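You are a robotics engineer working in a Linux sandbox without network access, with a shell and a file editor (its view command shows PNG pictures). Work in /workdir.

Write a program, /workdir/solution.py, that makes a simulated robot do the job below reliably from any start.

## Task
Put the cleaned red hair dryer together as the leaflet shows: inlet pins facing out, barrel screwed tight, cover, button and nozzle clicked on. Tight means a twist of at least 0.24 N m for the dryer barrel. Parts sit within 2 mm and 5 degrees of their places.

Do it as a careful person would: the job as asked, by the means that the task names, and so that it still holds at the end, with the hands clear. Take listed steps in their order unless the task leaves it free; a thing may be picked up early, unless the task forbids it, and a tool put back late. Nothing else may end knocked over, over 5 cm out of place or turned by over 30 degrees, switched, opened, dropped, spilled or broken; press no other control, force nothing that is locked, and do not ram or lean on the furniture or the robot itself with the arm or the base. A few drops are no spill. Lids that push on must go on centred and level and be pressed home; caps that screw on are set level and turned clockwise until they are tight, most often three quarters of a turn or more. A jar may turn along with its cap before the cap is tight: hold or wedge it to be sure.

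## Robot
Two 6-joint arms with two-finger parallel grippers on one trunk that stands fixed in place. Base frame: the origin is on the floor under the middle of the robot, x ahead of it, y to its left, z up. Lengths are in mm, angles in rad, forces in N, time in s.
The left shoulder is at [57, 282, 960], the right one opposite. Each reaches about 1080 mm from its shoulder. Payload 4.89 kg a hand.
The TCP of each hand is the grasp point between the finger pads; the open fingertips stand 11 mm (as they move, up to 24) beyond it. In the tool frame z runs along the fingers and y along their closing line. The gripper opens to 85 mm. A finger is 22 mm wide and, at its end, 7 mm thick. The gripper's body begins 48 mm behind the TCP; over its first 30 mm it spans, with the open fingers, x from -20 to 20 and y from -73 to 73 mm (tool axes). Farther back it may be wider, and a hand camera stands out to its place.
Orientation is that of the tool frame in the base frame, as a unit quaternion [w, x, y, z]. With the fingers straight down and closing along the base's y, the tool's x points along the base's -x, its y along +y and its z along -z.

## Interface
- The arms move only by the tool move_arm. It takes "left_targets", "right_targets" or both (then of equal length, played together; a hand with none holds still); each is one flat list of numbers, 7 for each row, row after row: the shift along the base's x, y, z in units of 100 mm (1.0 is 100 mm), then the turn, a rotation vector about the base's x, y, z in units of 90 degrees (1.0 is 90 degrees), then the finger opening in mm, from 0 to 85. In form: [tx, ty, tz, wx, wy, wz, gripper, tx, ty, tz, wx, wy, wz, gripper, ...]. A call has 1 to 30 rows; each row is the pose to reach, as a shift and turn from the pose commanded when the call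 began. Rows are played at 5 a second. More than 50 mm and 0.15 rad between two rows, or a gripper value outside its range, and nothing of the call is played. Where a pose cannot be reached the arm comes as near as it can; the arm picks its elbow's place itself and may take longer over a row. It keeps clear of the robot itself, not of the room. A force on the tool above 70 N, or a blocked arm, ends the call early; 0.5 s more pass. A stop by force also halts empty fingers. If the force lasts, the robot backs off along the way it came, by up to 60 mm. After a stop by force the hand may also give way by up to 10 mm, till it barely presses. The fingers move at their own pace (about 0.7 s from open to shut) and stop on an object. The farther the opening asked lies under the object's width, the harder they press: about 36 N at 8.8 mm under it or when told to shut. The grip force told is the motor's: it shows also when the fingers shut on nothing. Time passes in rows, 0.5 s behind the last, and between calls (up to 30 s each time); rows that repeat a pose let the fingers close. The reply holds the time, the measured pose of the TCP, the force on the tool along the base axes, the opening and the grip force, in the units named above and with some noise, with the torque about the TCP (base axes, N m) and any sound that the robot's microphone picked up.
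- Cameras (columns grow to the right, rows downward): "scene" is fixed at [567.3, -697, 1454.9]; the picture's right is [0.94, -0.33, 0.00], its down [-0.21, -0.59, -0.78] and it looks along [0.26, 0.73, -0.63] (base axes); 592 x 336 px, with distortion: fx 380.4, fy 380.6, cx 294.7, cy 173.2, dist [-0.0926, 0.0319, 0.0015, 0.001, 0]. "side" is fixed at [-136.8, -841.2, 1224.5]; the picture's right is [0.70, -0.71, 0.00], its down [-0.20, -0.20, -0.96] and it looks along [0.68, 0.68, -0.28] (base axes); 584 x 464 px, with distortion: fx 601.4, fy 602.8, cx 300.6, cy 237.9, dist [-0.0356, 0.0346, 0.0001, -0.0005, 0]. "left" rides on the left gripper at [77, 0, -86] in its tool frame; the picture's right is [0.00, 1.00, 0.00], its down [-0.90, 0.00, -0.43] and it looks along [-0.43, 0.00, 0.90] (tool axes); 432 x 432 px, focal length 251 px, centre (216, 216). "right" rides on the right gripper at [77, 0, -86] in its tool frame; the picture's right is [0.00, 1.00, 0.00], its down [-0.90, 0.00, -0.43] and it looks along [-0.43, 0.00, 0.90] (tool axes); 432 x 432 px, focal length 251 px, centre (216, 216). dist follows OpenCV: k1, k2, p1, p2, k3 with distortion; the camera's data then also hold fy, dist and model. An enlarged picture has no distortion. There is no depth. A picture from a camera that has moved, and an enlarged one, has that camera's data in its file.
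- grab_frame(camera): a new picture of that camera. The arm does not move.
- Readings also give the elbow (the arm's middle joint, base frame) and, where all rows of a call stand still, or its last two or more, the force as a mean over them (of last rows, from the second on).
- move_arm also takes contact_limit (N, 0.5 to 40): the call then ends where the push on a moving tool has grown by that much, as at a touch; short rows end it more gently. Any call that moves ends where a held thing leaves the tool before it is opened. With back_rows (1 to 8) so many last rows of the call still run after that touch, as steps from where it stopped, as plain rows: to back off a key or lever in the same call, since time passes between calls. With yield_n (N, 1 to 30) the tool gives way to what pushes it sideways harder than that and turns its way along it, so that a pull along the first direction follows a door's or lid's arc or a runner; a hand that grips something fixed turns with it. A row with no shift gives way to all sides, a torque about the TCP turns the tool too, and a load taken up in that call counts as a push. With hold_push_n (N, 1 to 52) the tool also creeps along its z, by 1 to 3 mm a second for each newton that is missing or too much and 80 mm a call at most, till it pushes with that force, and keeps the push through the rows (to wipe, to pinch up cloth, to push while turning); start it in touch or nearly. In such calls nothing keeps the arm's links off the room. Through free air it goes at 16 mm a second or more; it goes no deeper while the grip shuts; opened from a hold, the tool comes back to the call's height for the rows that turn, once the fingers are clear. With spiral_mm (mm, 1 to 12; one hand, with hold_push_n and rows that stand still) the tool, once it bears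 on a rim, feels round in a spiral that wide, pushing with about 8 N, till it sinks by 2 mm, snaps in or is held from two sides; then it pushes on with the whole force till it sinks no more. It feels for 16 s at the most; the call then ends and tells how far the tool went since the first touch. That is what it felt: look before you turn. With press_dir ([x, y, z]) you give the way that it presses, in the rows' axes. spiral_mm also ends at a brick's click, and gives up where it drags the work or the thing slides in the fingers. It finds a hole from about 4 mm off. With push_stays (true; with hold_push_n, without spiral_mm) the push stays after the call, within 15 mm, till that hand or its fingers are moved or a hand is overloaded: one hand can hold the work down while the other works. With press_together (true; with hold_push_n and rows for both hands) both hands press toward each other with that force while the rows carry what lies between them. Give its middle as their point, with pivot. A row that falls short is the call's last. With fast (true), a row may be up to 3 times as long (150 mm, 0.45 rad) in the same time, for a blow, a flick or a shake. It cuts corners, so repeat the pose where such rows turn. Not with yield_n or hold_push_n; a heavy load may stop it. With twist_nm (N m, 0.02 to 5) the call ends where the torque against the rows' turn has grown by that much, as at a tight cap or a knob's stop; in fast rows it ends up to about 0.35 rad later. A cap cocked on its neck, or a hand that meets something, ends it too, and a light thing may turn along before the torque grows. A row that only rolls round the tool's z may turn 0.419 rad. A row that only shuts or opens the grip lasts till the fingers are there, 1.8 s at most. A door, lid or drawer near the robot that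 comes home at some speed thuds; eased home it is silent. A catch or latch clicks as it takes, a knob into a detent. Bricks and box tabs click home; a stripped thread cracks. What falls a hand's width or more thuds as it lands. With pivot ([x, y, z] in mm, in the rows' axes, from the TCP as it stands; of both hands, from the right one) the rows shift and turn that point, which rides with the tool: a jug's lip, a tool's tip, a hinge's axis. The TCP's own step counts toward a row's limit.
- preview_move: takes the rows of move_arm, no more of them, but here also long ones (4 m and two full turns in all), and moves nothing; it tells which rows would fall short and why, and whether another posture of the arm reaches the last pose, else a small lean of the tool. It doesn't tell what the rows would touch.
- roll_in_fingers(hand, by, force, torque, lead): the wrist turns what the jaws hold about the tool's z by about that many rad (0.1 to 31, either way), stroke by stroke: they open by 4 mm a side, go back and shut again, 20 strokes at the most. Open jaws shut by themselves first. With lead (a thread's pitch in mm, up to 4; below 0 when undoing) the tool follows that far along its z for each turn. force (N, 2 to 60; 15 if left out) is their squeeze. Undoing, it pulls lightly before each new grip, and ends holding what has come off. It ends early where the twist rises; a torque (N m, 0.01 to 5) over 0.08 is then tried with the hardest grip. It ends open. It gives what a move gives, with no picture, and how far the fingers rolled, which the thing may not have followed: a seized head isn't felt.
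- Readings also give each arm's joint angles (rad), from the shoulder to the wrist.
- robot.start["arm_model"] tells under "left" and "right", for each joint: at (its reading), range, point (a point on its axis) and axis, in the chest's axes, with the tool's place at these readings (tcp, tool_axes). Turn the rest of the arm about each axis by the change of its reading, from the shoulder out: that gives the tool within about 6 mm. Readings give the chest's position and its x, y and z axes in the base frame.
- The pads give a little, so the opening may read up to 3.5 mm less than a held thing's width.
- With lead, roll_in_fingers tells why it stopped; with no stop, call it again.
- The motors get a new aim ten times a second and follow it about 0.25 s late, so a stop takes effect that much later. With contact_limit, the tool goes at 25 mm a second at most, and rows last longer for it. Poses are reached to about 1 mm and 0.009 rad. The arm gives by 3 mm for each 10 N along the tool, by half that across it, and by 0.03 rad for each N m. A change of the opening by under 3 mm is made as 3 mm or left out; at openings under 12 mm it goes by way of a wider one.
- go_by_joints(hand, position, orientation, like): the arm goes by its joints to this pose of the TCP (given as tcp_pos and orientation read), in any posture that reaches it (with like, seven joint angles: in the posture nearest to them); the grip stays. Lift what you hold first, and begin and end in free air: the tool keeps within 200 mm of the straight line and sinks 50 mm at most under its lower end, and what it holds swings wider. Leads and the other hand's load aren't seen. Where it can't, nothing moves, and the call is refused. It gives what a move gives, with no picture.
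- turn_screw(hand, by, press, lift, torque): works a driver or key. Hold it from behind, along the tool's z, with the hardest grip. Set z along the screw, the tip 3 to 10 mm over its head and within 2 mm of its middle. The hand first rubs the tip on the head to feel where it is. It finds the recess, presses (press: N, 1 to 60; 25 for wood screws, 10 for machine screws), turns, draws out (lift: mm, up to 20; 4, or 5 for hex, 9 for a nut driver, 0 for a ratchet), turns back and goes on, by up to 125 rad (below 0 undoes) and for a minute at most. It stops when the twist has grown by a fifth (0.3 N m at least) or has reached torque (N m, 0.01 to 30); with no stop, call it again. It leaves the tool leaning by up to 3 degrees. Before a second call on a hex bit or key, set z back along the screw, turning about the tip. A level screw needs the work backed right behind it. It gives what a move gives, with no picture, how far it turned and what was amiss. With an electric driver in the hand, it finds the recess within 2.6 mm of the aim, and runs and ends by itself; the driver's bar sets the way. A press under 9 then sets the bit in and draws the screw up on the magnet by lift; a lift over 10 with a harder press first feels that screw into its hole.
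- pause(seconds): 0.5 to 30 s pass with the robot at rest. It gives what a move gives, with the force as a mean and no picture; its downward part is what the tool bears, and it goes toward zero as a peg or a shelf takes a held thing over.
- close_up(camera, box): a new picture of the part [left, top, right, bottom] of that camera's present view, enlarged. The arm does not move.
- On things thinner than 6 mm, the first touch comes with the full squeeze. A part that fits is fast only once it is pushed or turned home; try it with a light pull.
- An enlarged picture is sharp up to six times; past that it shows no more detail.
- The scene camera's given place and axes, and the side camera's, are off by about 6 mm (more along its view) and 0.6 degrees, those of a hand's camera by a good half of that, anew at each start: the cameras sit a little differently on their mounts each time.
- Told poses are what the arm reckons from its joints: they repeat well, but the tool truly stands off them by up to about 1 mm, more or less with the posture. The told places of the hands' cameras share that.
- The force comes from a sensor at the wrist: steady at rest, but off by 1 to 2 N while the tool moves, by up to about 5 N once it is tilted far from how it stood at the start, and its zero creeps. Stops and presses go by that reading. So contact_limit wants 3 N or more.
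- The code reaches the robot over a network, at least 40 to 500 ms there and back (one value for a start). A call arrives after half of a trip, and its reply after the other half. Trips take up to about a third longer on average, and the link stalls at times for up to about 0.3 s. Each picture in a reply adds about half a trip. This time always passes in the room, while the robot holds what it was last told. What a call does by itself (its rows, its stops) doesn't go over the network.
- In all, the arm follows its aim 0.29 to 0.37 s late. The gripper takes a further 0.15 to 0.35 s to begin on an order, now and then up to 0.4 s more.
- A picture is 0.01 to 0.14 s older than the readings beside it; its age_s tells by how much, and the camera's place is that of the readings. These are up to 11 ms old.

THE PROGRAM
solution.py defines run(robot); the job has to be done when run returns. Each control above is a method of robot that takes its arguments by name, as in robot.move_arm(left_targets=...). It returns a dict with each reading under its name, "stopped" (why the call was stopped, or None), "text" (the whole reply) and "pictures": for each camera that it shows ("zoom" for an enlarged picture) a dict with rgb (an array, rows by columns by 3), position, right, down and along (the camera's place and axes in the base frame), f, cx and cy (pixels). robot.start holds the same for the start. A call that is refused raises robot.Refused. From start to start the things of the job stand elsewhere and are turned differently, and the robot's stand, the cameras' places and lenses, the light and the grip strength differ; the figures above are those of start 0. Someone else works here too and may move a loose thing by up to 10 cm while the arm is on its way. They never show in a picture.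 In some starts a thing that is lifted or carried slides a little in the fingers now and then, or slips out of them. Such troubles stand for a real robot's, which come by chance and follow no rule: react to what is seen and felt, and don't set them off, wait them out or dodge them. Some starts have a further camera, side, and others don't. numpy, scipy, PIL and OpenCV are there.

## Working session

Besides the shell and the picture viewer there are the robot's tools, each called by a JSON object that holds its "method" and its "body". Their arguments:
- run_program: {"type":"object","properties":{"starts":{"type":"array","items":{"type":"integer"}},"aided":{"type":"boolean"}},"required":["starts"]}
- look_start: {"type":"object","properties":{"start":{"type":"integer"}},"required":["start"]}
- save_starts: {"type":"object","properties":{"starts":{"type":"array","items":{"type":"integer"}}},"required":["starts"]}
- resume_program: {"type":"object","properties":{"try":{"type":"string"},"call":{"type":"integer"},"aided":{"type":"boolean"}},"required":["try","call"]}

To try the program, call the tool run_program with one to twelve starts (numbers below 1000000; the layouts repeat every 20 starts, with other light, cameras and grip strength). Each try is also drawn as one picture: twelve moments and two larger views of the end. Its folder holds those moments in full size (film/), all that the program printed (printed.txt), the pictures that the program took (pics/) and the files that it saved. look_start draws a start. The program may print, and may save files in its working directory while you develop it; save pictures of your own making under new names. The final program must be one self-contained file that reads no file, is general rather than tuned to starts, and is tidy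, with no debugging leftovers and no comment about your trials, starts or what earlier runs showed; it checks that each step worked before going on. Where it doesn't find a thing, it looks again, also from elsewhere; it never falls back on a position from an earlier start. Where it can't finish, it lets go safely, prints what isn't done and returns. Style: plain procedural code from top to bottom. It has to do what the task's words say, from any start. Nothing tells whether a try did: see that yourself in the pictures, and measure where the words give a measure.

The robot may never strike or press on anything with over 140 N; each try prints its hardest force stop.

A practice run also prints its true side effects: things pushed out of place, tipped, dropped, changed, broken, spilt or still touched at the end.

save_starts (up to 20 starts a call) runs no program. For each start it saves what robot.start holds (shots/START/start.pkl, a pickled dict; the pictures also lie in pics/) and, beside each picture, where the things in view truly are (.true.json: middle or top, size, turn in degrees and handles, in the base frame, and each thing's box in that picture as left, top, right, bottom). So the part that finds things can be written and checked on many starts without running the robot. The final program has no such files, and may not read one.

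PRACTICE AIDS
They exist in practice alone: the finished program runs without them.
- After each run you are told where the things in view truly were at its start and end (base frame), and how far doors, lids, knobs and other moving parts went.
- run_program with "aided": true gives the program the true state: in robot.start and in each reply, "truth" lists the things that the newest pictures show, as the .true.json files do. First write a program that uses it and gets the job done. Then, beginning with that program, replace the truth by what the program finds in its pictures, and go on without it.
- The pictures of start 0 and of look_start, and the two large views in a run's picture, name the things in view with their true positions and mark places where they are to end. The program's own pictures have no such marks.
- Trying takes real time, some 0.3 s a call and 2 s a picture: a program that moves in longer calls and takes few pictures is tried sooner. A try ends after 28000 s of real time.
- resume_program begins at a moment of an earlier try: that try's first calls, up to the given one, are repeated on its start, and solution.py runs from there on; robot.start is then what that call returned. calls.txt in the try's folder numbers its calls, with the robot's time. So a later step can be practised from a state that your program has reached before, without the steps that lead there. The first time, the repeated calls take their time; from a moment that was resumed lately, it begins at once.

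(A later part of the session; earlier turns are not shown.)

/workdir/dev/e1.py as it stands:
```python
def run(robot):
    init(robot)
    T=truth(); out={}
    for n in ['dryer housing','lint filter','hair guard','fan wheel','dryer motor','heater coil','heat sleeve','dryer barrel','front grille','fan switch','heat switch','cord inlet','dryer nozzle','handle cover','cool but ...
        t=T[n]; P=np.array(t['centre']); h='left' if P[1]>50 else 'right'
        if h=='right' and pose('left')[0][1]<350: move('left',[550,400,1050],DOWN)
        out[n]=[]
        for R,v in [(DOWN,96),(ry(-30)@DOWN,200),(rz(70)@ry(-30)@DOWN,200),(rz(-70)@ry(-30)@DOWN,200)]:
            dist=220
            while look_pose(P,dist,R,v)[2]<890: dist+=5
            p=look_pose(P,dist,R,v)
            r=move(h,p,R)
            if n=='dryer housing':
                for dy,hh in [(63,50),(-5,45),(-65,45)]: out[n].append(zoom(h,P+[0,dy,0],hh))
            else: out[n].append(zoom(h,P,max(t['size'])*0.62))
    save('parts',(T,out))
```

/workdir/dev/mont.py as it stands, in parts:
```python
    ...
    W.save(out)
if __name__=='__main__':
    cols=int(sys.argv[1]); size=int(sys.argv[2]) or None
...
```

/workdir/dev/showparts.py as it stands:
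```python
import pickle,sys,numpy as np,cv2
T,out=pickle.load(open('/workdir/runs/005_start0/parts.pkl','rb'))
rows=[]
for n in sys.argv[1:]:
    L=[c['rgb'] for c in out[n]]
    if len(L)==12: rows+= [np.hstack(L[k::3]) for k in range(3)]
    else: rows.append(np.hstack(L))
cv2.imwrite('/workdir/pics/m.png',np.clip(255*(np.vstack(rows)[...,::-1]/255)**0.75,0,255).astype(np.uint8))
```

View /workdir/pics/m1.png

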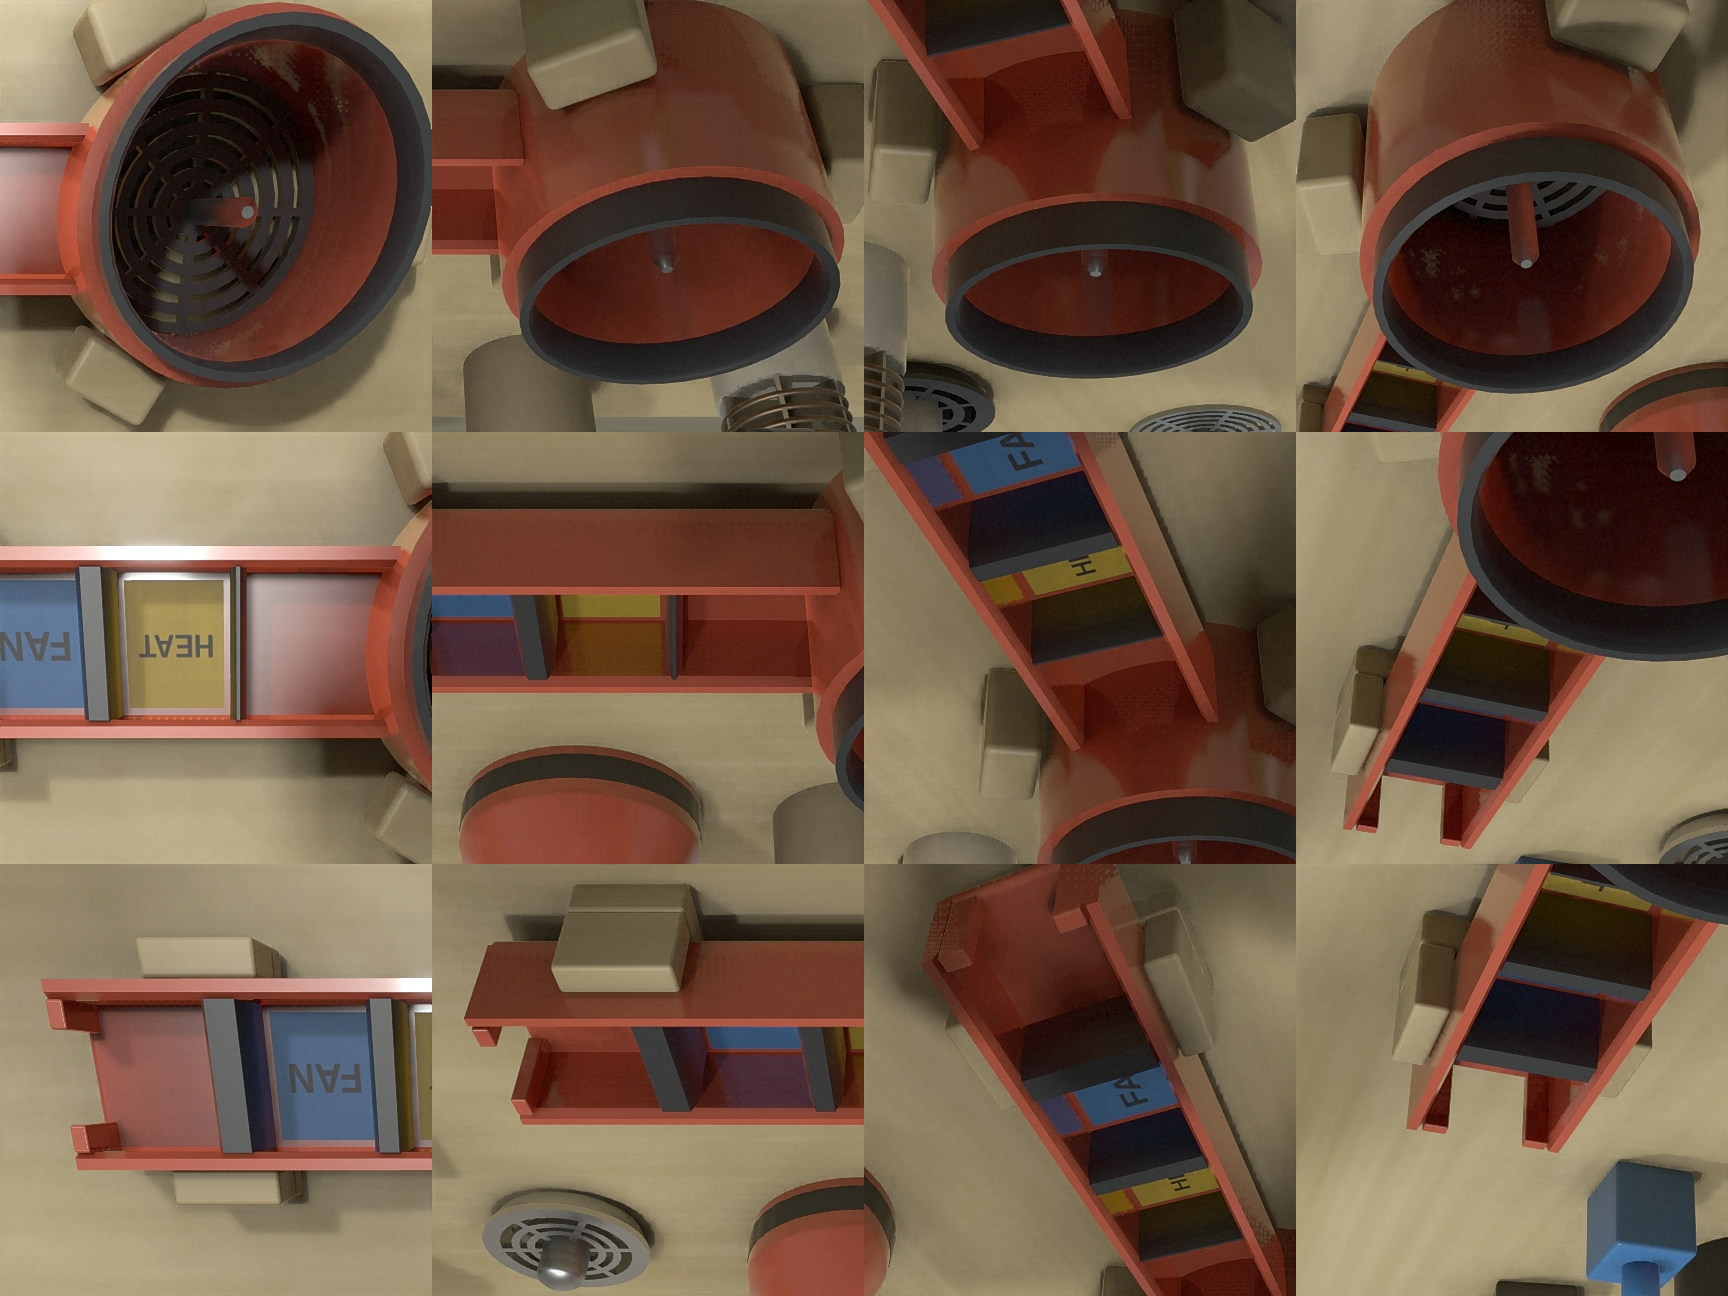

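View /workdir/pics/m2.png

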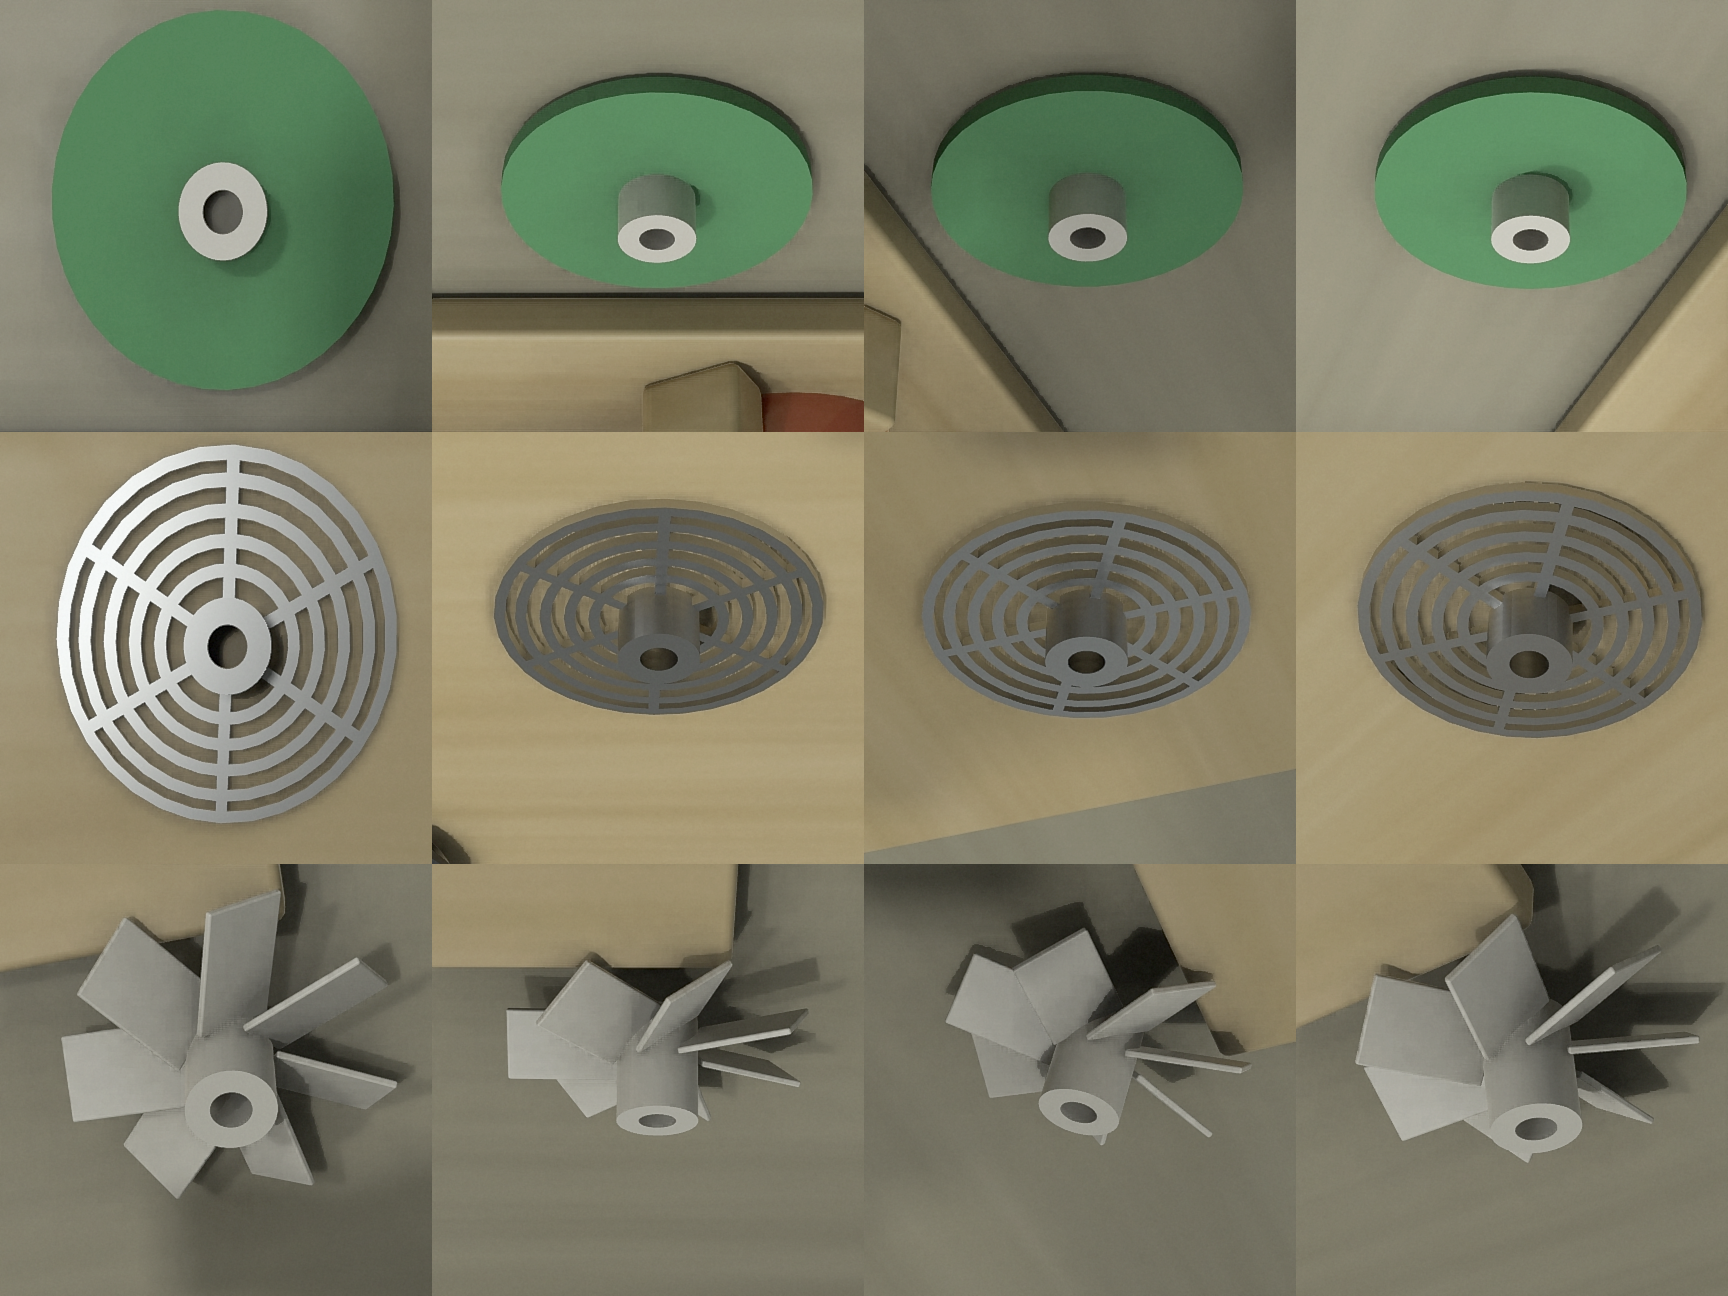

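```bash
cd /workdir; python3 dev/showparts.py 'dryer motor' 'heater coil' 'heat sleeve' 'dryer barrel'; python3 -c "
import cv2; a=cv2.imread('pics/m.png'); cv2.imwrite('pics/m1.png',cv2.resize(a,None,fx=.8,fy=.8,interpolation=cv2.INTER_AREA))"; python3 dev/showparts.py 'front grille' 'fan switch' 'cord inlet' 'dryer nozzle' 'handle cover' 'cool button';  python3 -c "
import cv2; a=cv2.imread('pics/m.png'); cv2.imwrite('pics/m2.png',cv2.resize(a,None,fx=.7,fy=.7,interpolation=cv2.INTER_AREA))"
```

```text
(no output)
```

View /workdir/pics/m1.png

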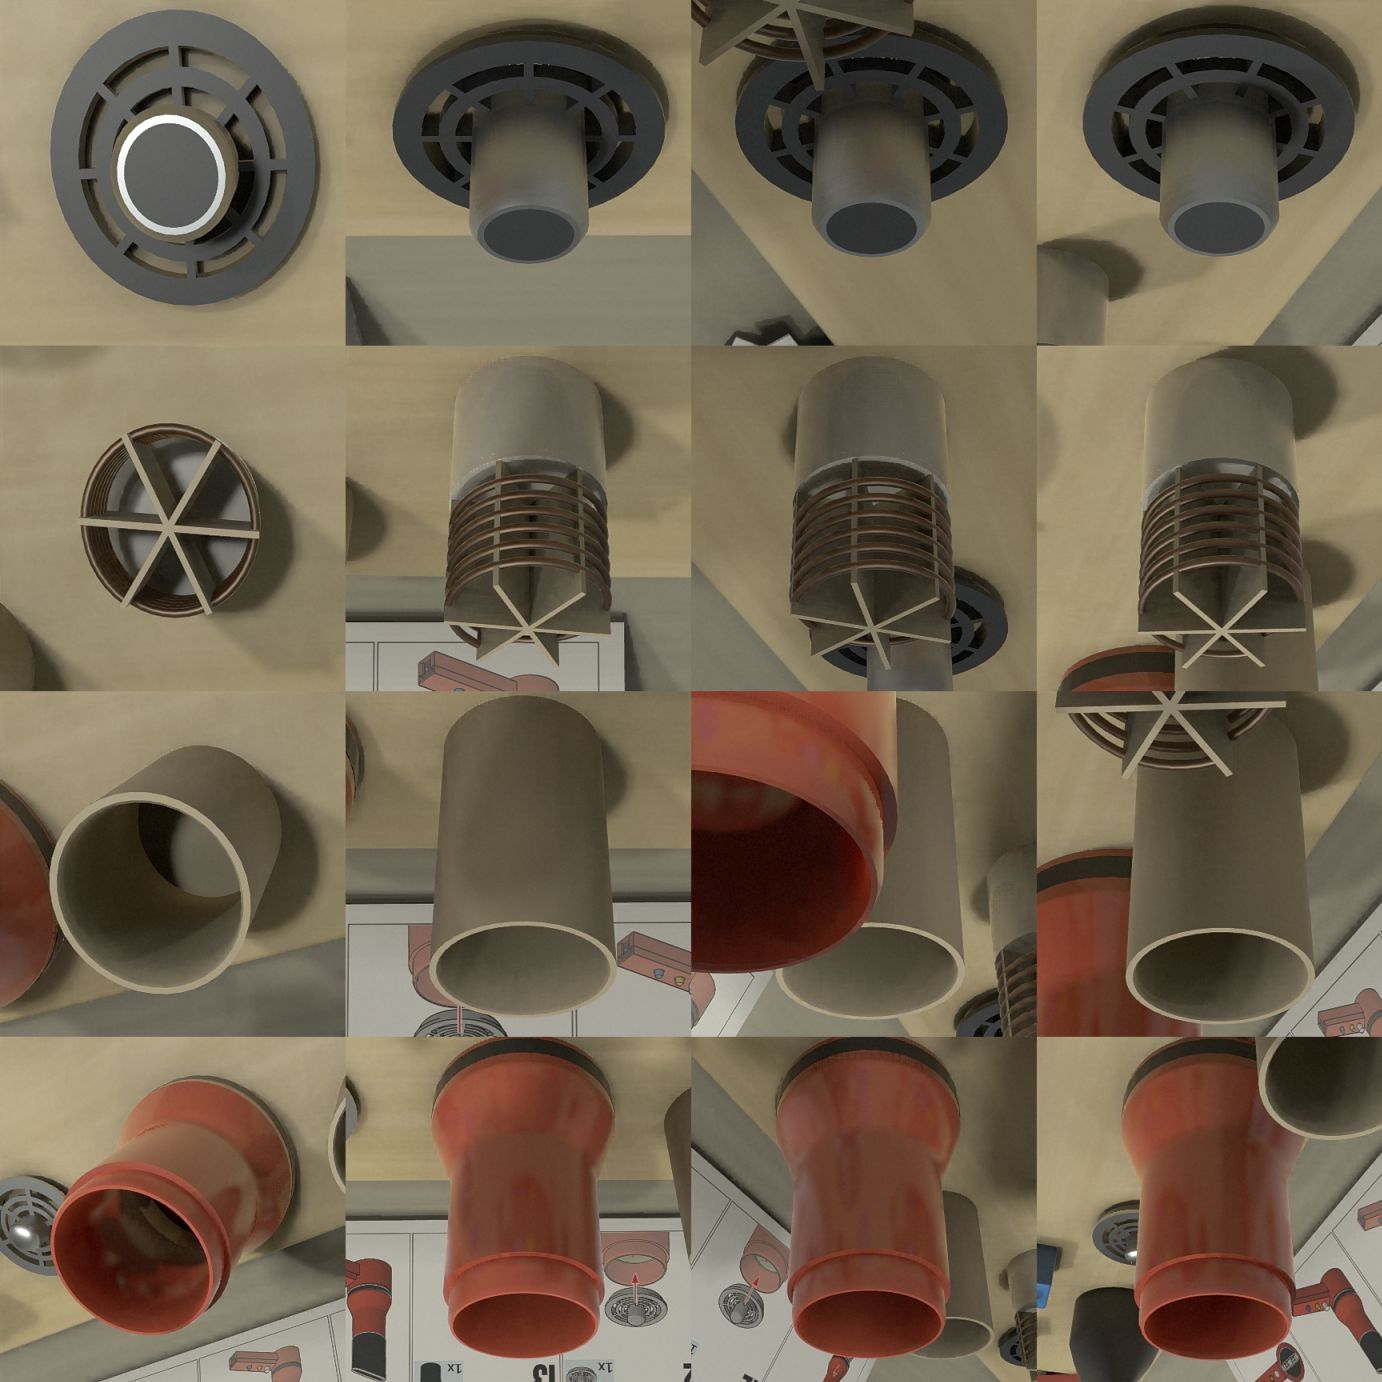

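View /workdir/pics/m2.png

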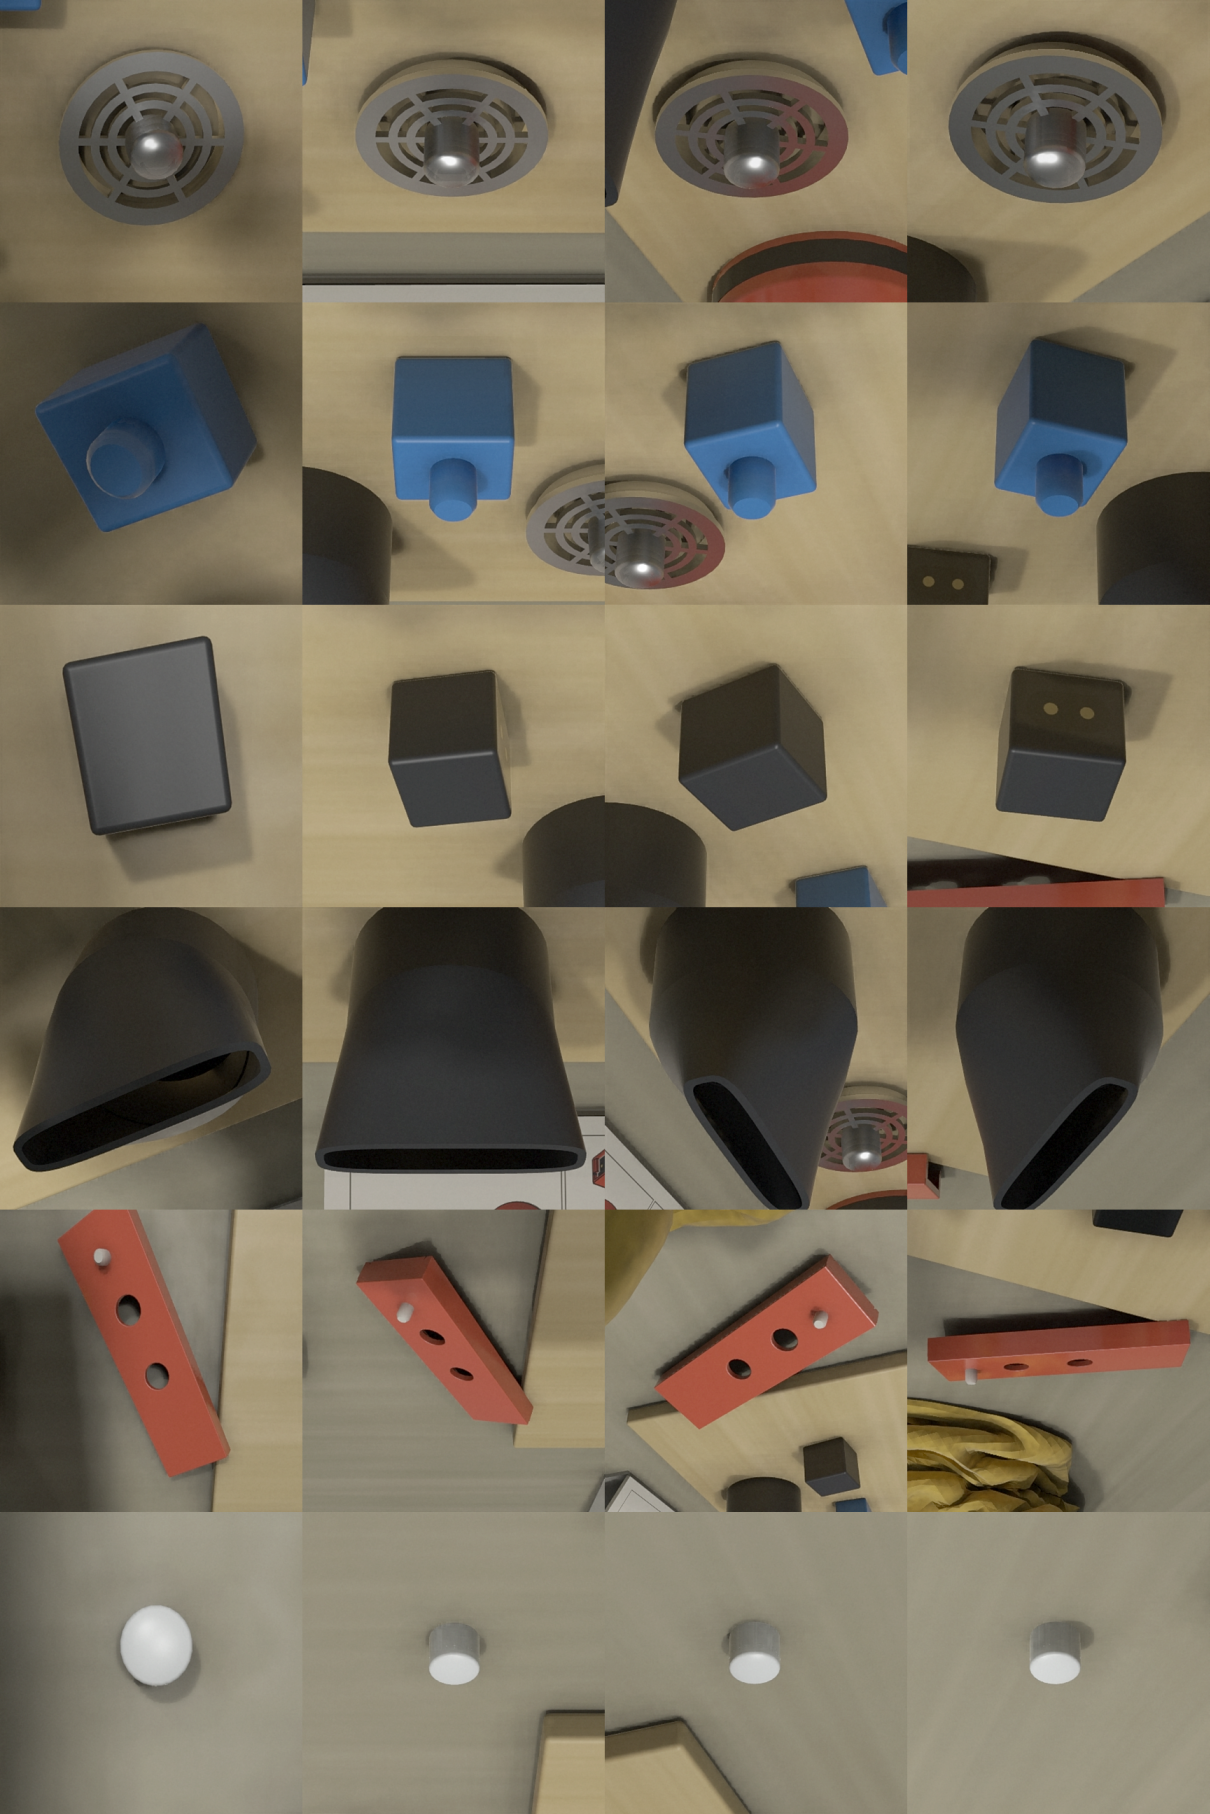

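```bash
cd /workdir
cat > dev/meas.py <<'E'
import pickle,numpy as np,cv2
from scipy.spatial.transform import Rotation as Rot
from scipy.optimize import least_squares
np.set_printoptions(precision=2,suppress=True,linewidth=150)
T,out=pickle.load(open('/workdir/runs/005_start0/parts.pkl','rb'))
def prep(c,hand):
    im=cv2.GaussianBlur(np.log(c['rgb'].astype(np.float32)+10),(0,0),1.0)
    c['gx']=cv2.Sobel(im,cv2.CV_32F,1,0)/8; c['gy']=cv2.Sobel(im,cv2.CV_32F,0,1)/8
    R=np.array([c['right'],c['down'],c['along']]).T; u,_,vt=np.linalg.svd(R); c['R0']=u@vt; c['C0']=np.array(c['position']); c['hand']=hand
for n in out:
    for c in out[n]: prep(c,'left' if T[n]['centre'][1]>50 else 'right')
MOUNT={'left':np.zeros(6),'right':np.zeros(6)}
def cam(c,M=None):
    m=(M or MOUNT)[c['hand']]
    return c['C0']+c['R0']@m[:3], c['R0']@Rot.from_rotvec(m[3:]/100).as_matrix()
def proj(c,P,M=None):
    C,R=cam(c,M); q=(P-C)@R
    return np.stack([c['cx']+c['f']*q[...,0]/q[...,2],c['cy']+c['f']*q[...,1]/q[...,2]],-1)
def resp(c,P,Tn):
    uv=proj(c,P); t=proj(c,P+0.1*Tn)-uv; t/=np.linalg.norm(t,axis=-1,keepdims=True)+1e-9
    sh=uv.shape[:-1]; m=(uv-0.5).reshape(-1,sh[-1],2).astype(np.float32)
    gx=cv2.remap(c['gx'],m,None,cv2.INTER_LINEAR).reshape(*sh,3); gy=cv2.remap(c['gy'],m,None,cv2.INTER_LINEAR).reshape(*sh,3)
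    gn=np.linalg.norm(-gx*t[...,1:]+gy*t[...,:1],axis=-1); gt=np.linalg.norm(gx*t[...,:1]+gy*t[...,1:],axis=-1)
    s=np.maximum(0,gn-2*gt); return s/(s+0.05)
E
cat > dev/cal1.py <<'E'
import sys; sys.path.insert(0,'/workdir/dev')
from meas import *
# circles: name, views, centre guess, r, z
for n,k in [('dryer housing',0),('lint filter',0),('front grille',0),('dryer motor',0)]:
    for c in out[n][::3 if n=='dryer housing' else 1]: print(n,c['C0'],c['f'],c['cx'],c['cy'])
a=np.linspace(0,2*np.pi,60,endpoint=False)
def overlay(n,circles,views,ctr):
    ims=[]
    for c in views:
        im=c['rgb'].copy()
        for r,z in circles:
            for u,v in proj(c,np.c_[ctr[0]+r*np.cos(a),ctr[1]+r*np.sin(a),z+0*a]): cv2.circle(im,(int(u),int(v)),1,(0,255,255),-1)
        ims.append(im)
    return np.hstack(ims)
im=np.vstack([overlay('h',[(34,810),(31.5,810),(37,800)],out['dryer housing'][::3],(790,175)),overlay('f',[(30.5,744),(7,755)],out['lint filter'],(691,144)),overlay('g',[(24.5,758)],out['front grille'],(905,-12))])
cv2.imwrite('/workdir/pics/m.png',cv2.resize(im[...,::-1],None,fx=.7,fy=.7,interpolation=cv2.INTER_AREA))
E
python3 dev/cal1.py
```

```text
dryer housing [ 790.5  109.6 1001.4] 860.7 -54.9 630.9
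dryer housing [604.9 110.1 925.6] 1013.5 -56.5 278.6
dryer housing [727.3 -64.7 925.9] 1232.3 132.5 137.5
dryer housing [726.  283.6 925.4] 803.3 124.8 425.6
lint filter [690.8 143.  976.8] 1191.7 213.6 783.3
lint filter [462.7 143.3 926.5] 1506.2 222.0 318.0
lint filter [613.3 -72.1 926.1] 1506.2 216.0 318.0
lint filter [613.7 356.5 926.6] 1506.2 216.0 318.0
front grille [ 802.6  -57.2 1024.2] 1506.2 -18.0 336.0
front grille [692.6 -12.8 929.9] 1506.2 216.0 324.0
front grille [ 830.9 -210.9  929.3] 1506.2 216.0 324.0
front grille [792.  132.7 927.7] 1506.2 324.0 426.0
dryer motor [895.5 351.3 982.9] 1004.1 324.0 708.0
dryer motor [703.9 329.3 927.4] 1338.8 224.0 309.3
dryer motor [835.6 139.6 927. ] 1338.8 218.7 298.7
dryer motor [836.2 518.  927.8] 1338.8 224.0 298.7
```

View /workdir/pics/m.png

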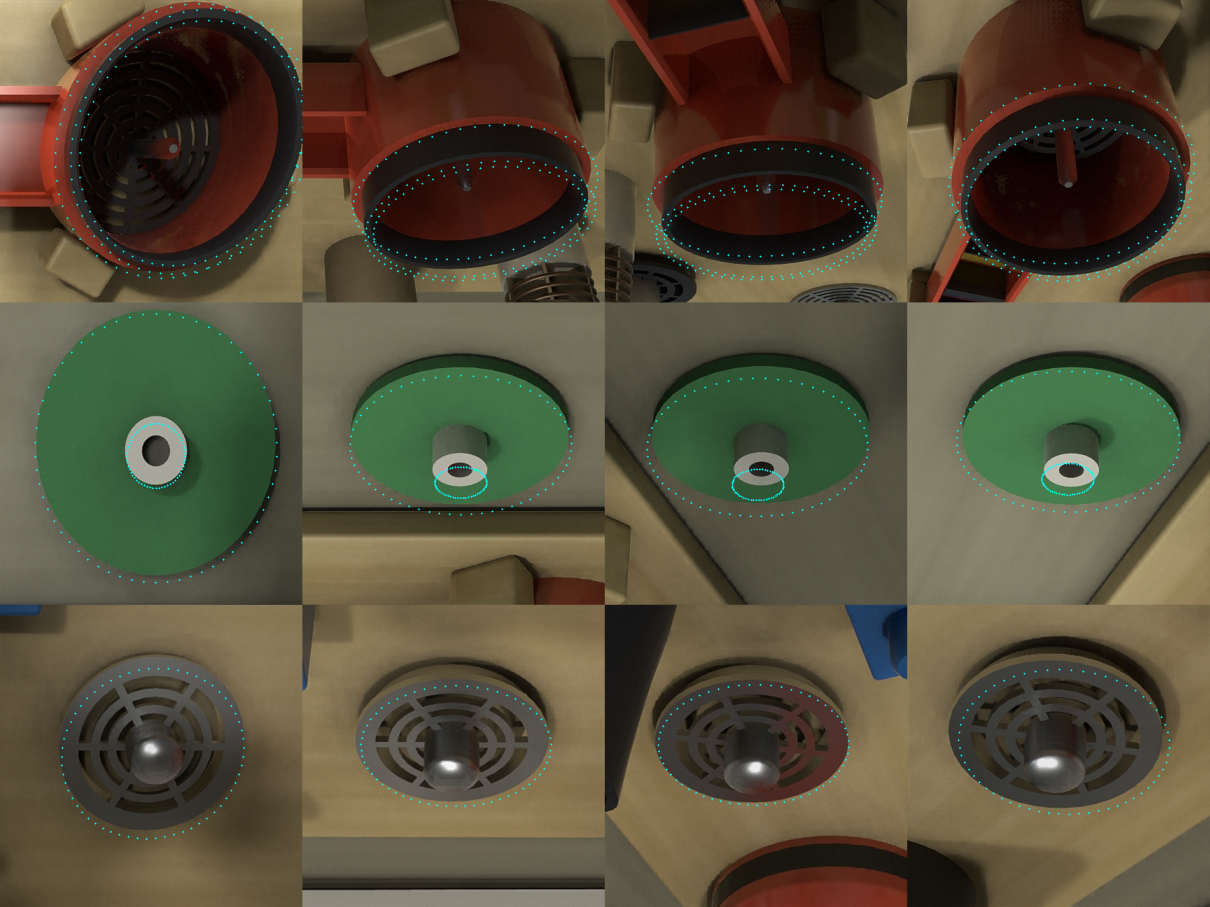

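```bash
mkdir -p /workdir/src; cd /workdir; cat > src/00_head.py <<'E'
"""Assembles the red hair dryer in the order of its leaflet.

Parts are found in the hand cameras by matching small edge models, stood upright where they lie or are out of
reach, measured again in the fingers, fitted by feel and checked by eye. Lengths are in mm, angles in degrees.
"""
import cv2
import numpy as np
from scipy.spatial.transform import Rotation

HANDS = ("left", "right")
X, Y, Z = np.eye(3)


# ---------------------------------------------------------------- poses (4 x 4 matrices)

def unit(v):
    v = np.asarray(v, float)
    return v / (np.linalg.norm(v, axis=-1, keepdims=True) + 1e-12)


def shift(x=0.0, y=0.0, z=0.0):
    pose = np.eye(4)
    pose[:3, 3] = x, y, z
    return pose


def spin(rotvec):
    """A turn about the origin, given as a rotation vector in rad."""
    pose = np.eye(4)
    pose[:3, :3] = cv2.Rodrigues(np.asarray(rotvec, float))[0]
    return pose


def turn(axis, degrees):
    return spin(unit(axis) * np.radians(degrees))


def about(point, motion):
    """The same motion with its centre moved to the point."""
    return shift(*point) @ motion @ shift(*-np.asarray(point, float))


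def placed(pose, point):
    pose = pose.copy()
    pose[:3, 3] = point
    return pose


def inv(pose):
    return np.linalg.inv(pose)


def apply(pose, points):
    return np.asarray(points) @ pose[:3, :3].T + pose[:3, 3]


def rotvec_between(start, end):
    return Rotation.from_matrix(end[:3, :3] @ start[:3, :3].T).as_rotvec()


def angle(a, b):
    return np.degrees(np.arccos(np.clip(unit(a) @ unit(b), -1, 1)))


def heading(v):
    return np.degrees(np.arctan2(v[1], v[0]))


def align(a, b):
    """The shortest turn that takes direction a to direction b."""
    axis = np.cross(unit(a), unit(b))
    if np.linalg.norm(axis) < 1e-6:
        axis = np.cross(a, X if abs(unit(a)[0]) < 0.9 else Y)
    return turn(axis, angle(a, b))


def between(start, end, share):
    pose = spin(rotvec_between(start, end) * share) @ start
    return placed(pose, start[:3, 3] + share * (end[:3, 3] - start[:3, 3]))

E
cat > src/10_mesh.py <<'E'

# ---------------------------------------------------------------- shapes

def circle(radius, z, x=0.0, y=0.0, n=40):
    a = np.arange(n) * 2 * np.pi / n
    return np.stack([x + radius * np.cos(a), y + radius * np.sin(a), np.full(n, float(z))], 1)


def loft(colour, rings):
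    """A skin over closed rings of points. Outside is on the right as the rings follow each other."""
    a = np.array(rings, float)
    b = np.roll(a, -1, 1)
    normal = unit(np.cross(b[1:] - a[:-1], a[1:] - b[:-1]))
    faces = np.concatenate([np.stack([a[:-1], b[:-1], b[1:]], 2), np.stack([a[:-1], b[1:], a[1:]], 2)])
    lengthwise = np.stack([a[:-1], a[1:], normal, np.roll(normal, 1, 1)], 2)
    round_about = np.stack([a[1:-1], b[1:-1], normal[:-1], normal[1:]], 2)
    edges = np.concatenate([lengthwise, round_about]).reshape(-1, 4, 3)
    return dict(colour=colour, faces=faces.reshape(-1, 3, 3), edges=edges, drawn=False)


def lathe(colour, profile, x=0.0, y=0.0, n=40):
    """A round solid from (radius, height) pairs that run from below, up the outside and inward over the top."""
    return loft(colour, [circle(r, z, x, y, n) for r, z in profile])


def tube(colour, inner, outer, low, high, x=0.0, y=0.0, n=40):
    profile = [(inner, low), (outer, low), (outer, high), (inner, high)]
    return lathe(colour, profile + ([(inner, low), (outer, low)] if inner else []), x, y, n)


def block(colour, xs, ys, zs, bevel=0.0):
    def ring(inset, z):
        (x0, x1), (y0, y1), c = np.add(xs, (inset, -inset)), np.add(ys, (inset, -inset)), bevel - inset
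        corners = [(x0 + c, y0), (x1 - c, y0), (x1, y0 + c), (x1, y1 - c), (x1 - c, y1), (x0 + c, y1), (x0, y1 - c),
                   (x0, y0 + c)]
        return [(x, y, z) for x, y in corners[::1 if bevel else 2]]

    low, high = zs
    sides = [ring(0, low + bevel), ring(0, high - bevel)]
    if bevel:
        sides = [ring(bevel, low)] + sides + [ring(bevel, high)]
    caps = [[(np.mean(xs), np.mean(ys), z)] * len(sides[0]) for z in zs]
    return loft(colour, caps[:1] + sides + caps[1:])


def mark(ring, normal=Z):
    """A closed line that shows on a flat face: a hole's or a slot's rim, or the border of a colour."""
    normals = np.broadcast_to(normal, ring.shape)
    return dict(colour=None, faces=np.zeros((0, 3, 3)), drawn=True,
                edges=np.stack([ring, np.roll(ring, -1, 0), normals, normals], 1))


def moved(pose, solid):
    edges = np.concatenate([apply(pose, solid["edges"][:, :2]), solid["edges"][:, 2:] @ pose[:3, :3].T], 1)
    return dict(solid, faces=apply(pose, solid["faces"]), edges=edges)


def shape(*solids, spacing=2.5):
    """Joins solids, and spreads sample points over their edges and their faces."""
    edges = np.concatenate([s["edges"] for s in solids])
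    drawn = np.concatenate([np.full(len(s["edges"]), s["drawn"]) for s in solids])
    length = np.linalg.norm(edges[:, 1] - edges[:, 0], axis=1)
    bend = np.sum(edges[:, 2] * edges[:, 3], 1)
    keep = (length > 0.7) & (drawn | (bend < 0.9999)) & (np.linalg.norm(edges[:, 2:], axis=2).min(1) > 0.5)
    edges, sharp, length = edges[keep], (drawn | (bend < 0.6))[keep], length[keep]
    count = np.ceil(length / spacing).astype(int)
    i = np.repeat(np.arange(len(edges)), count)
    share = (np.concatenate([np.arange(n) for n in count]) + 0.5) / count[i]
    step = edges[i, 1] - edges[i, 0]

    faces = np.concatenate([s["faces"] for s in solids])
    colours = np.concatenate([[s["colour"]] * len(s["faces"]) for s in solids])
    normals = np.cross(faces[:, 1] - faces[:, 0], faces[:, 2] - faces[:, 0])
    area = np.linalg.norm(normals, axis=1) / 2
    faces, colours, normals, area = (v[area > 1e-3] for v in (faces, colours, unit(normals), area))
    j = np.searchsorted(np.cumsum(area), np.arange(2, area.sum(), 4.0))
    mix = np.random.default_rng(0).dirichlet((1, 1, 1), len(j))
    return dict(points=edges[i, 0] + share[:, None] * step, tangents=unit(step), normals=edges[i, 2:],
                sharp=sharp[i], length=(length / count)[i], faces=faces, face_normals=normals,
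                corners=np.unique(faces.reshape(-1, 3).round(3), axis=0),
                skin=np.einsum("ij,ijk->ik", mix, faces[j]), skin_normals=normals[j], skin_colours=colours[j])

E
cat > src/30_vision.py <<'E'

# ---------------------------------------------------------------- measuring a shape's pose in pictures

MOUNT = {hand: np.eye(4) for hand in HANDS}  # how each hand camera truly sits, in the frame it is told to have


def make_view(picture, hand):
    told = np.eye(4)
    u, _, vt = np.linalg.svd(np.array([picture["right"], picture["down"], picture["along"]], float).T)
    told[:3, :3], told[:3, 3] = u @ vt, picture["position"]
    rgb = np.asarray(picture["rgb"], np.float32)
    smooth = cv2.GaussianBlur(np.log(rgb + 12), (0, 0), 1.0)
    gx, gy = (cv2.Sobel(smooth, cv2.CV_32F, dx, 1 - dx, scale=1 / 8) for dx in (1, 0))
    return dict(hand=hand, told=told, f=picture["f"], centre=np.array([picture["cx"], picture["cy"]]), rgb=rgb,
                gx=gx, gy=gy, grain=max(0.004, float(np.median(np.linalg.norm(gx, axis=2)))), screens=[])


def camera(view):
    return view["told"] @ MOUNT[view["hand"]]


def pixels(view, points):
    q = apply(inv(camera(view)), points)
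    return view["centre"] + view["f"] * q[..., :2] / np.maximum(q[..., 2:], 1.0)


def in_picture(view, uv, border=3):
    return np.all((uv > border) & (uv < np.array(view["rgb"].shape[1::-1]) - border), axis=-1)


def sample(image, uv):
    """The image's values at an array (rows, columns, 2) of pixel positions."""
    return cv2.remap(image, (uv - 0.5).astype(np.float32), None, cv2.INTER_LINEAR, borderMode=cv2.BORDER_CONSTANT)


def hidden(model, eye, points, slack=1.0):
    """Which points lie behind the model as seen from the eye; all in the model's frame."""
    faces = model["faces"][np.sum(model["face_normals"] * (eye - model["faces"][:, 0]), 1) > 0] - eye
    rays = points - eye
    reach = np.linalg.norm(rays, axis=1)
    rays = rays / reach[:, None]
    sides = np.cross(faces, np.roll(faces, -1, 1))
    ray, face = np.nonzero((rays @ sides[:, 0].T < 0) & (rays @ sides[:, 1].T < 0) & (rays @ sides[:, 2].T < 0))
    normal = sides[face].sum(1)
    depth = np.sum(normal * faces[face, 0], 1) / np.sum(normal * rays[ray], 1)
    result = np.zeros(len(points), bool)
    result[ray[(depth > 0) & (depth < reach[ray] - slack)]] = True
    return result


def screened(view, points, others=()):
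    """Which points are out of the picture, or behind the gripper or other (model, pose) pairs."""
    eye = camera(view)[:3, 3]
    result = ~in_picture(view, pixels(view, points))
    for model, pose in list(view["screens"]) + list(others):
        back = inv(pose)
        result |= hidden(model, apply(back, eye), apply(back, points))
    return result


def outline(model, pose, eye):
    """Indices of the edge samples that show from the eye: creases that face it, and silhouettes."""
    eye = apply(inv(pose), eye)
    facing = np.einsum("ijk,ik->ij", model["normals"], eye - model["points"]) > 0
    i = np.nonzero((facing[:, 0] != facing[:, 1]) | (model["sharp"] & facing[:, 0]))[0]
    lifted = model["points"][i] + 0.25 * unit(model["normals"][i].sum(1))
    return i[~hidden(model, eye, lifted, 0.3)]


def edge_matches(model, pose, view, span, others=()):
    """Looks across each visible model edge, span mm to either side, for edges in the picture.

    Gives the points, the directions of search, the points' weights, and offsets and strengths of what was found.
    """
    eye = camera(view)[:3, 3]
    i = outline(model, pose, eye)
    i = i[~screened(view, apply(pose, model["points"][i]), others)]
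    if len(i) < 5:
        return None
    points, tangents = apply(pose, model["points"][i]), model["tangents"][i] @ pose[:3, :3].T
    across = np.cross(unit(points - eye), tangents)
    weight = model["length"][i] * np.linalg.norm(across, axis=1)
    across = unit(across)
    step = 0.8 * np.linalg.norm(points.mean(0) - eye) / view["f"]
    offsets = np.arange(-int(span / step) - 2, int(span / step) + 3) * step
    uv = pixels(view, points)
    along = unit(pixels(view, points + 0.1 * tangents) - uv)[:, None, :, None]
    line = uv[:, None] + offsets[None, :, None] * (pixels(view, points + 0.1 * across) - uv)[:, None] * 10
    gx, gy = sample(view["gx"], line), sample(view["gy"], line)
    strength = np.linalg.norm(gy * along[:, :, 0] - gx * along[:, :, 1], axis=2)
    askew = np.linalg.norm(gx * along[:, :, 0] + gy * along[:, :, 1], axis=2)
    before, here, after = strength[:, :-2], strength[:, 1:-1], strength[:, 2:]
    peak = (here > before) & (here >= after)
    found = offsets[1:-1] + step * peak * 0.5 * (after - before) / np.maximum(2 * here - before - after, 1e-9)
    clean = peak * np.maximum(0, here - 1.5 * askew[:, 1:-1] - view["grain"])
    return points, across, weight, found, clean / (clean + 3 * view["grain"])


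def pull(match, drift, width):
    """For each point, the offset of the picture's edge that it most likely belongs to, and how sure that is."""
    _, _, weight, found, strength = match
    likely = strength * np.exp(-0.5 * ((found - drift[:, None]) / width) ** 2)
    keen = likely ** 3
    return np.sum(keen * found, 1) / (keen.sum(1) + 1e-12) - drift, weight * likely.max(1)


def agreement(model, pose, views, others=(), width=0.45):
    """The share of the model's visible edges that the pictures confirm."""
    confirmed, total = 0.0, 30.0
    for view in views:
        match = edge_matches(model, pose, view, 3 * width, others)
        if match:
            confirmed += pull(match, np.zeros(len(match[0])), width)[1].sum()
            total += match[2].sum()
    return confirmed / total


def fit(model, pose, views, others=(), widths=(3.0, 1.6, 0.8, 0.4), stiff=(0.02,) * 6):
    """Moves the model till its edges lie on those in the pictures. Stiff holds back shifts and turns (x, y, z)."""
    for width in widths:
        matches = [m for m in (edge_matches(model, pose, v, 3 * width, others) for v in views) if m]
        if not matches:
            break
        pivot = apply(pose, model["corners"].mean(0))
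        levers = [np.hstack([m[1], np.cross(m[0] - pivot, m[1]) / 30]) for m in matches]
        change = np.zeros(6)
        for _ in range(5):
            left, right = np.diag(stiff) * 1.0, -np.multiply(stiff, change)
            for match, lever in zip(matches, levers):
                offset, trust = pull(match, lever @ change, width)
                left += lever.T @ (lever * trust[:, None])
                right += lever.T @ (offset * trust)
            change += np.linalg.solve(left, right)
        pose = shift(*change[:3]) @ about(pivot, spin(change[3:] / 30)) @ pose
    return pose

E
cat > dev/cal2.py <<'E'
import pickle,glob
for f in ['00_head','10_mesh','30_vision']: exec(open(f'/workdir/src/{f}.py').read())
np.set_printoptions(precision=2,suppress=True,linewidth=150)
T,out=pickle.load(open('/workdir/runs/005_start0/parts.pkl','rb'))
V={n:[make_view(c,'left' if T[n]['centre'][1]>50 else 'right') for c in out[n]] for n in out}
def draw(items,view):
    im=np.clip(255*(view['rgb']/255)**0.75,0,255).astype(np.uint8).copy()
    for model,pose in items:
        i=outline(model,pose,camera(view)[:3,3])
        for u,v in pixels(view,apply(pose,model['points'][i])): cv2.circle(im,(int(u*4-2),int(v*4-2)),4,(0,255,255),-1,cv2.LINE_AA,2)
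    return im
def show(rows,scale=.7,name='m'):
    im=np.vstack([np.hstack(r) for r in rows]); cv2.imwrite(f'/workdir/pics/{name}.png',cv2.resize(im[...,::-1],None,fx=scale,fy=scale,interpolation=cv2.INTER_AREA))
def bundle(items,widths=(3,3,2,1.5,1,.6,.4,.3)):
    # items: list of [model,pose,views]; level poses, free xyz+yaw, mounts free
    for width in widths:
        N=12+4*len(items); ms=[]
        for k,(model,pose,views) in enumerate(items):
            for v in views:
                m=edge_matches(model,pose,v,3*width)
                if not m: continue
                L=np.zeros((len(m[0]),N)); cam=camera(v); q=apply(inv(cam),m[0]); a=m[1]@cam[:3,:3]; o=6*HANDS.index(v['hand'])
                L[:,o:o+6]=-np.hstack([a,np.cross(q,a)/300]); L[:,12+4*k:15+4*k]=m[1]; L[:,15+4*k]=np.cross(m[0]-pose[:3,3],m[1])[:,2]/30
                ms.append((m,L))
        ch=np.zeros(N)
        for _ in range(6):
            A=np.eye(N)*1.; b=-ch*1.
            for m,L in ms:
                o,w=pull(m,L@ch,width); A+=L.T@(L*w[:,None]); b+=L.T@(o*w)
            ch+=np.linalg.solve(A,b)
        for k,h in enumerate(HANDS): MOUNT[h]=MOUNT[h]@shift(*ch[6*k:6*k+3])@spin(ch[6*k+3:6*k+6]/300)
        for k,it in enumerate(items): it[1]=shift(*ch[12+4*k:15+4*k])@about(it[1][:3,3],spin([0,0,ch[15+4*k]/30]))@it[1]
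def tp(n):
    t=T[n]; return shift(t['centre'][0],t['centre'][1],t['foot_top_z'][0])@turn(Z,t['yaw'])
if __name__=='__main__':
    items=[[shape(tube('g',0,30.5,0,4),tube('w',3.2,7,4,15)),tp('lint filter'),V['lint filter']],
     [shape(tube('g',20.5,22,0,70)),tp('heat sleeve'),V['heat sleeve'][:2]+V['heat sleeve'][3:]],
     [shape(tube('g',31,33.5,48,58),tube('r',31,37,0,48)),shift(790,175,752),V['dryer housing'][::3]],
     [shape(block('g',(-12,12),(-14,14),(0,26),.6)),tp('fan switch'),V['fan switch']],
     [shape(block('g',(-12,12),(-14,14),(0,26),.6)),tp('heat switch'),V['heat switch']],
     [shape(block('g',(-13,13),(-14,14),(0,26),.6)),tp('cord inlet'),V['cord inlet']],
     [shape(tube('g',0,7,0,12)),tp('cool button'),V['cool button']]]
    bundle(items)
    for h in HANDS: print(h,MOUNT[h][:3,3],np.degrees(rotvec_between(np.eye(4),MOUNT[h])))
    for m,p,v in items: print(p[:3,3],heading(p[:3,0]),agreement(m,p,v))
    pickle.dump(MOUNT,open('/workdir/dev/mount0.pkl','wb'))
    show([[draw([(m,p)],x) for x in v] for m,p,v in (items[0],items[2],items[3],items[5])],.6)
E
time python3 dev/cal2.py
```

```text
left [-1.09  1.09 -3.64] [-0.42 -0.07 -0.12]
right [ 1.05  5.08 -1.13] [ 0.21  0.04 -0.02]
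[690.92 142.33 740.38] 91.97513056186642 0.7494394734175184
[917.69 160.4  751.79] -173.79916653561452 0.7150602195396476
[789.55 173.31 751.71] -0.449268651854996 0.6193561832462146
[852.89 -56.87 753.93] -0.38181338579266466 0.7005041305939969
[ 708.32 -110.7   741.6 ] 38.59274903842656 0.7395075866517179
[ 849.08 -151.87  753.84] 99.63803749917221 0.8481258113012234
[ 695.92 -252.46  740.58] 98.26480633468326 0.7083293383568804
real	0m2.861s
user	0m2.904s
sys	0m0.772s
```

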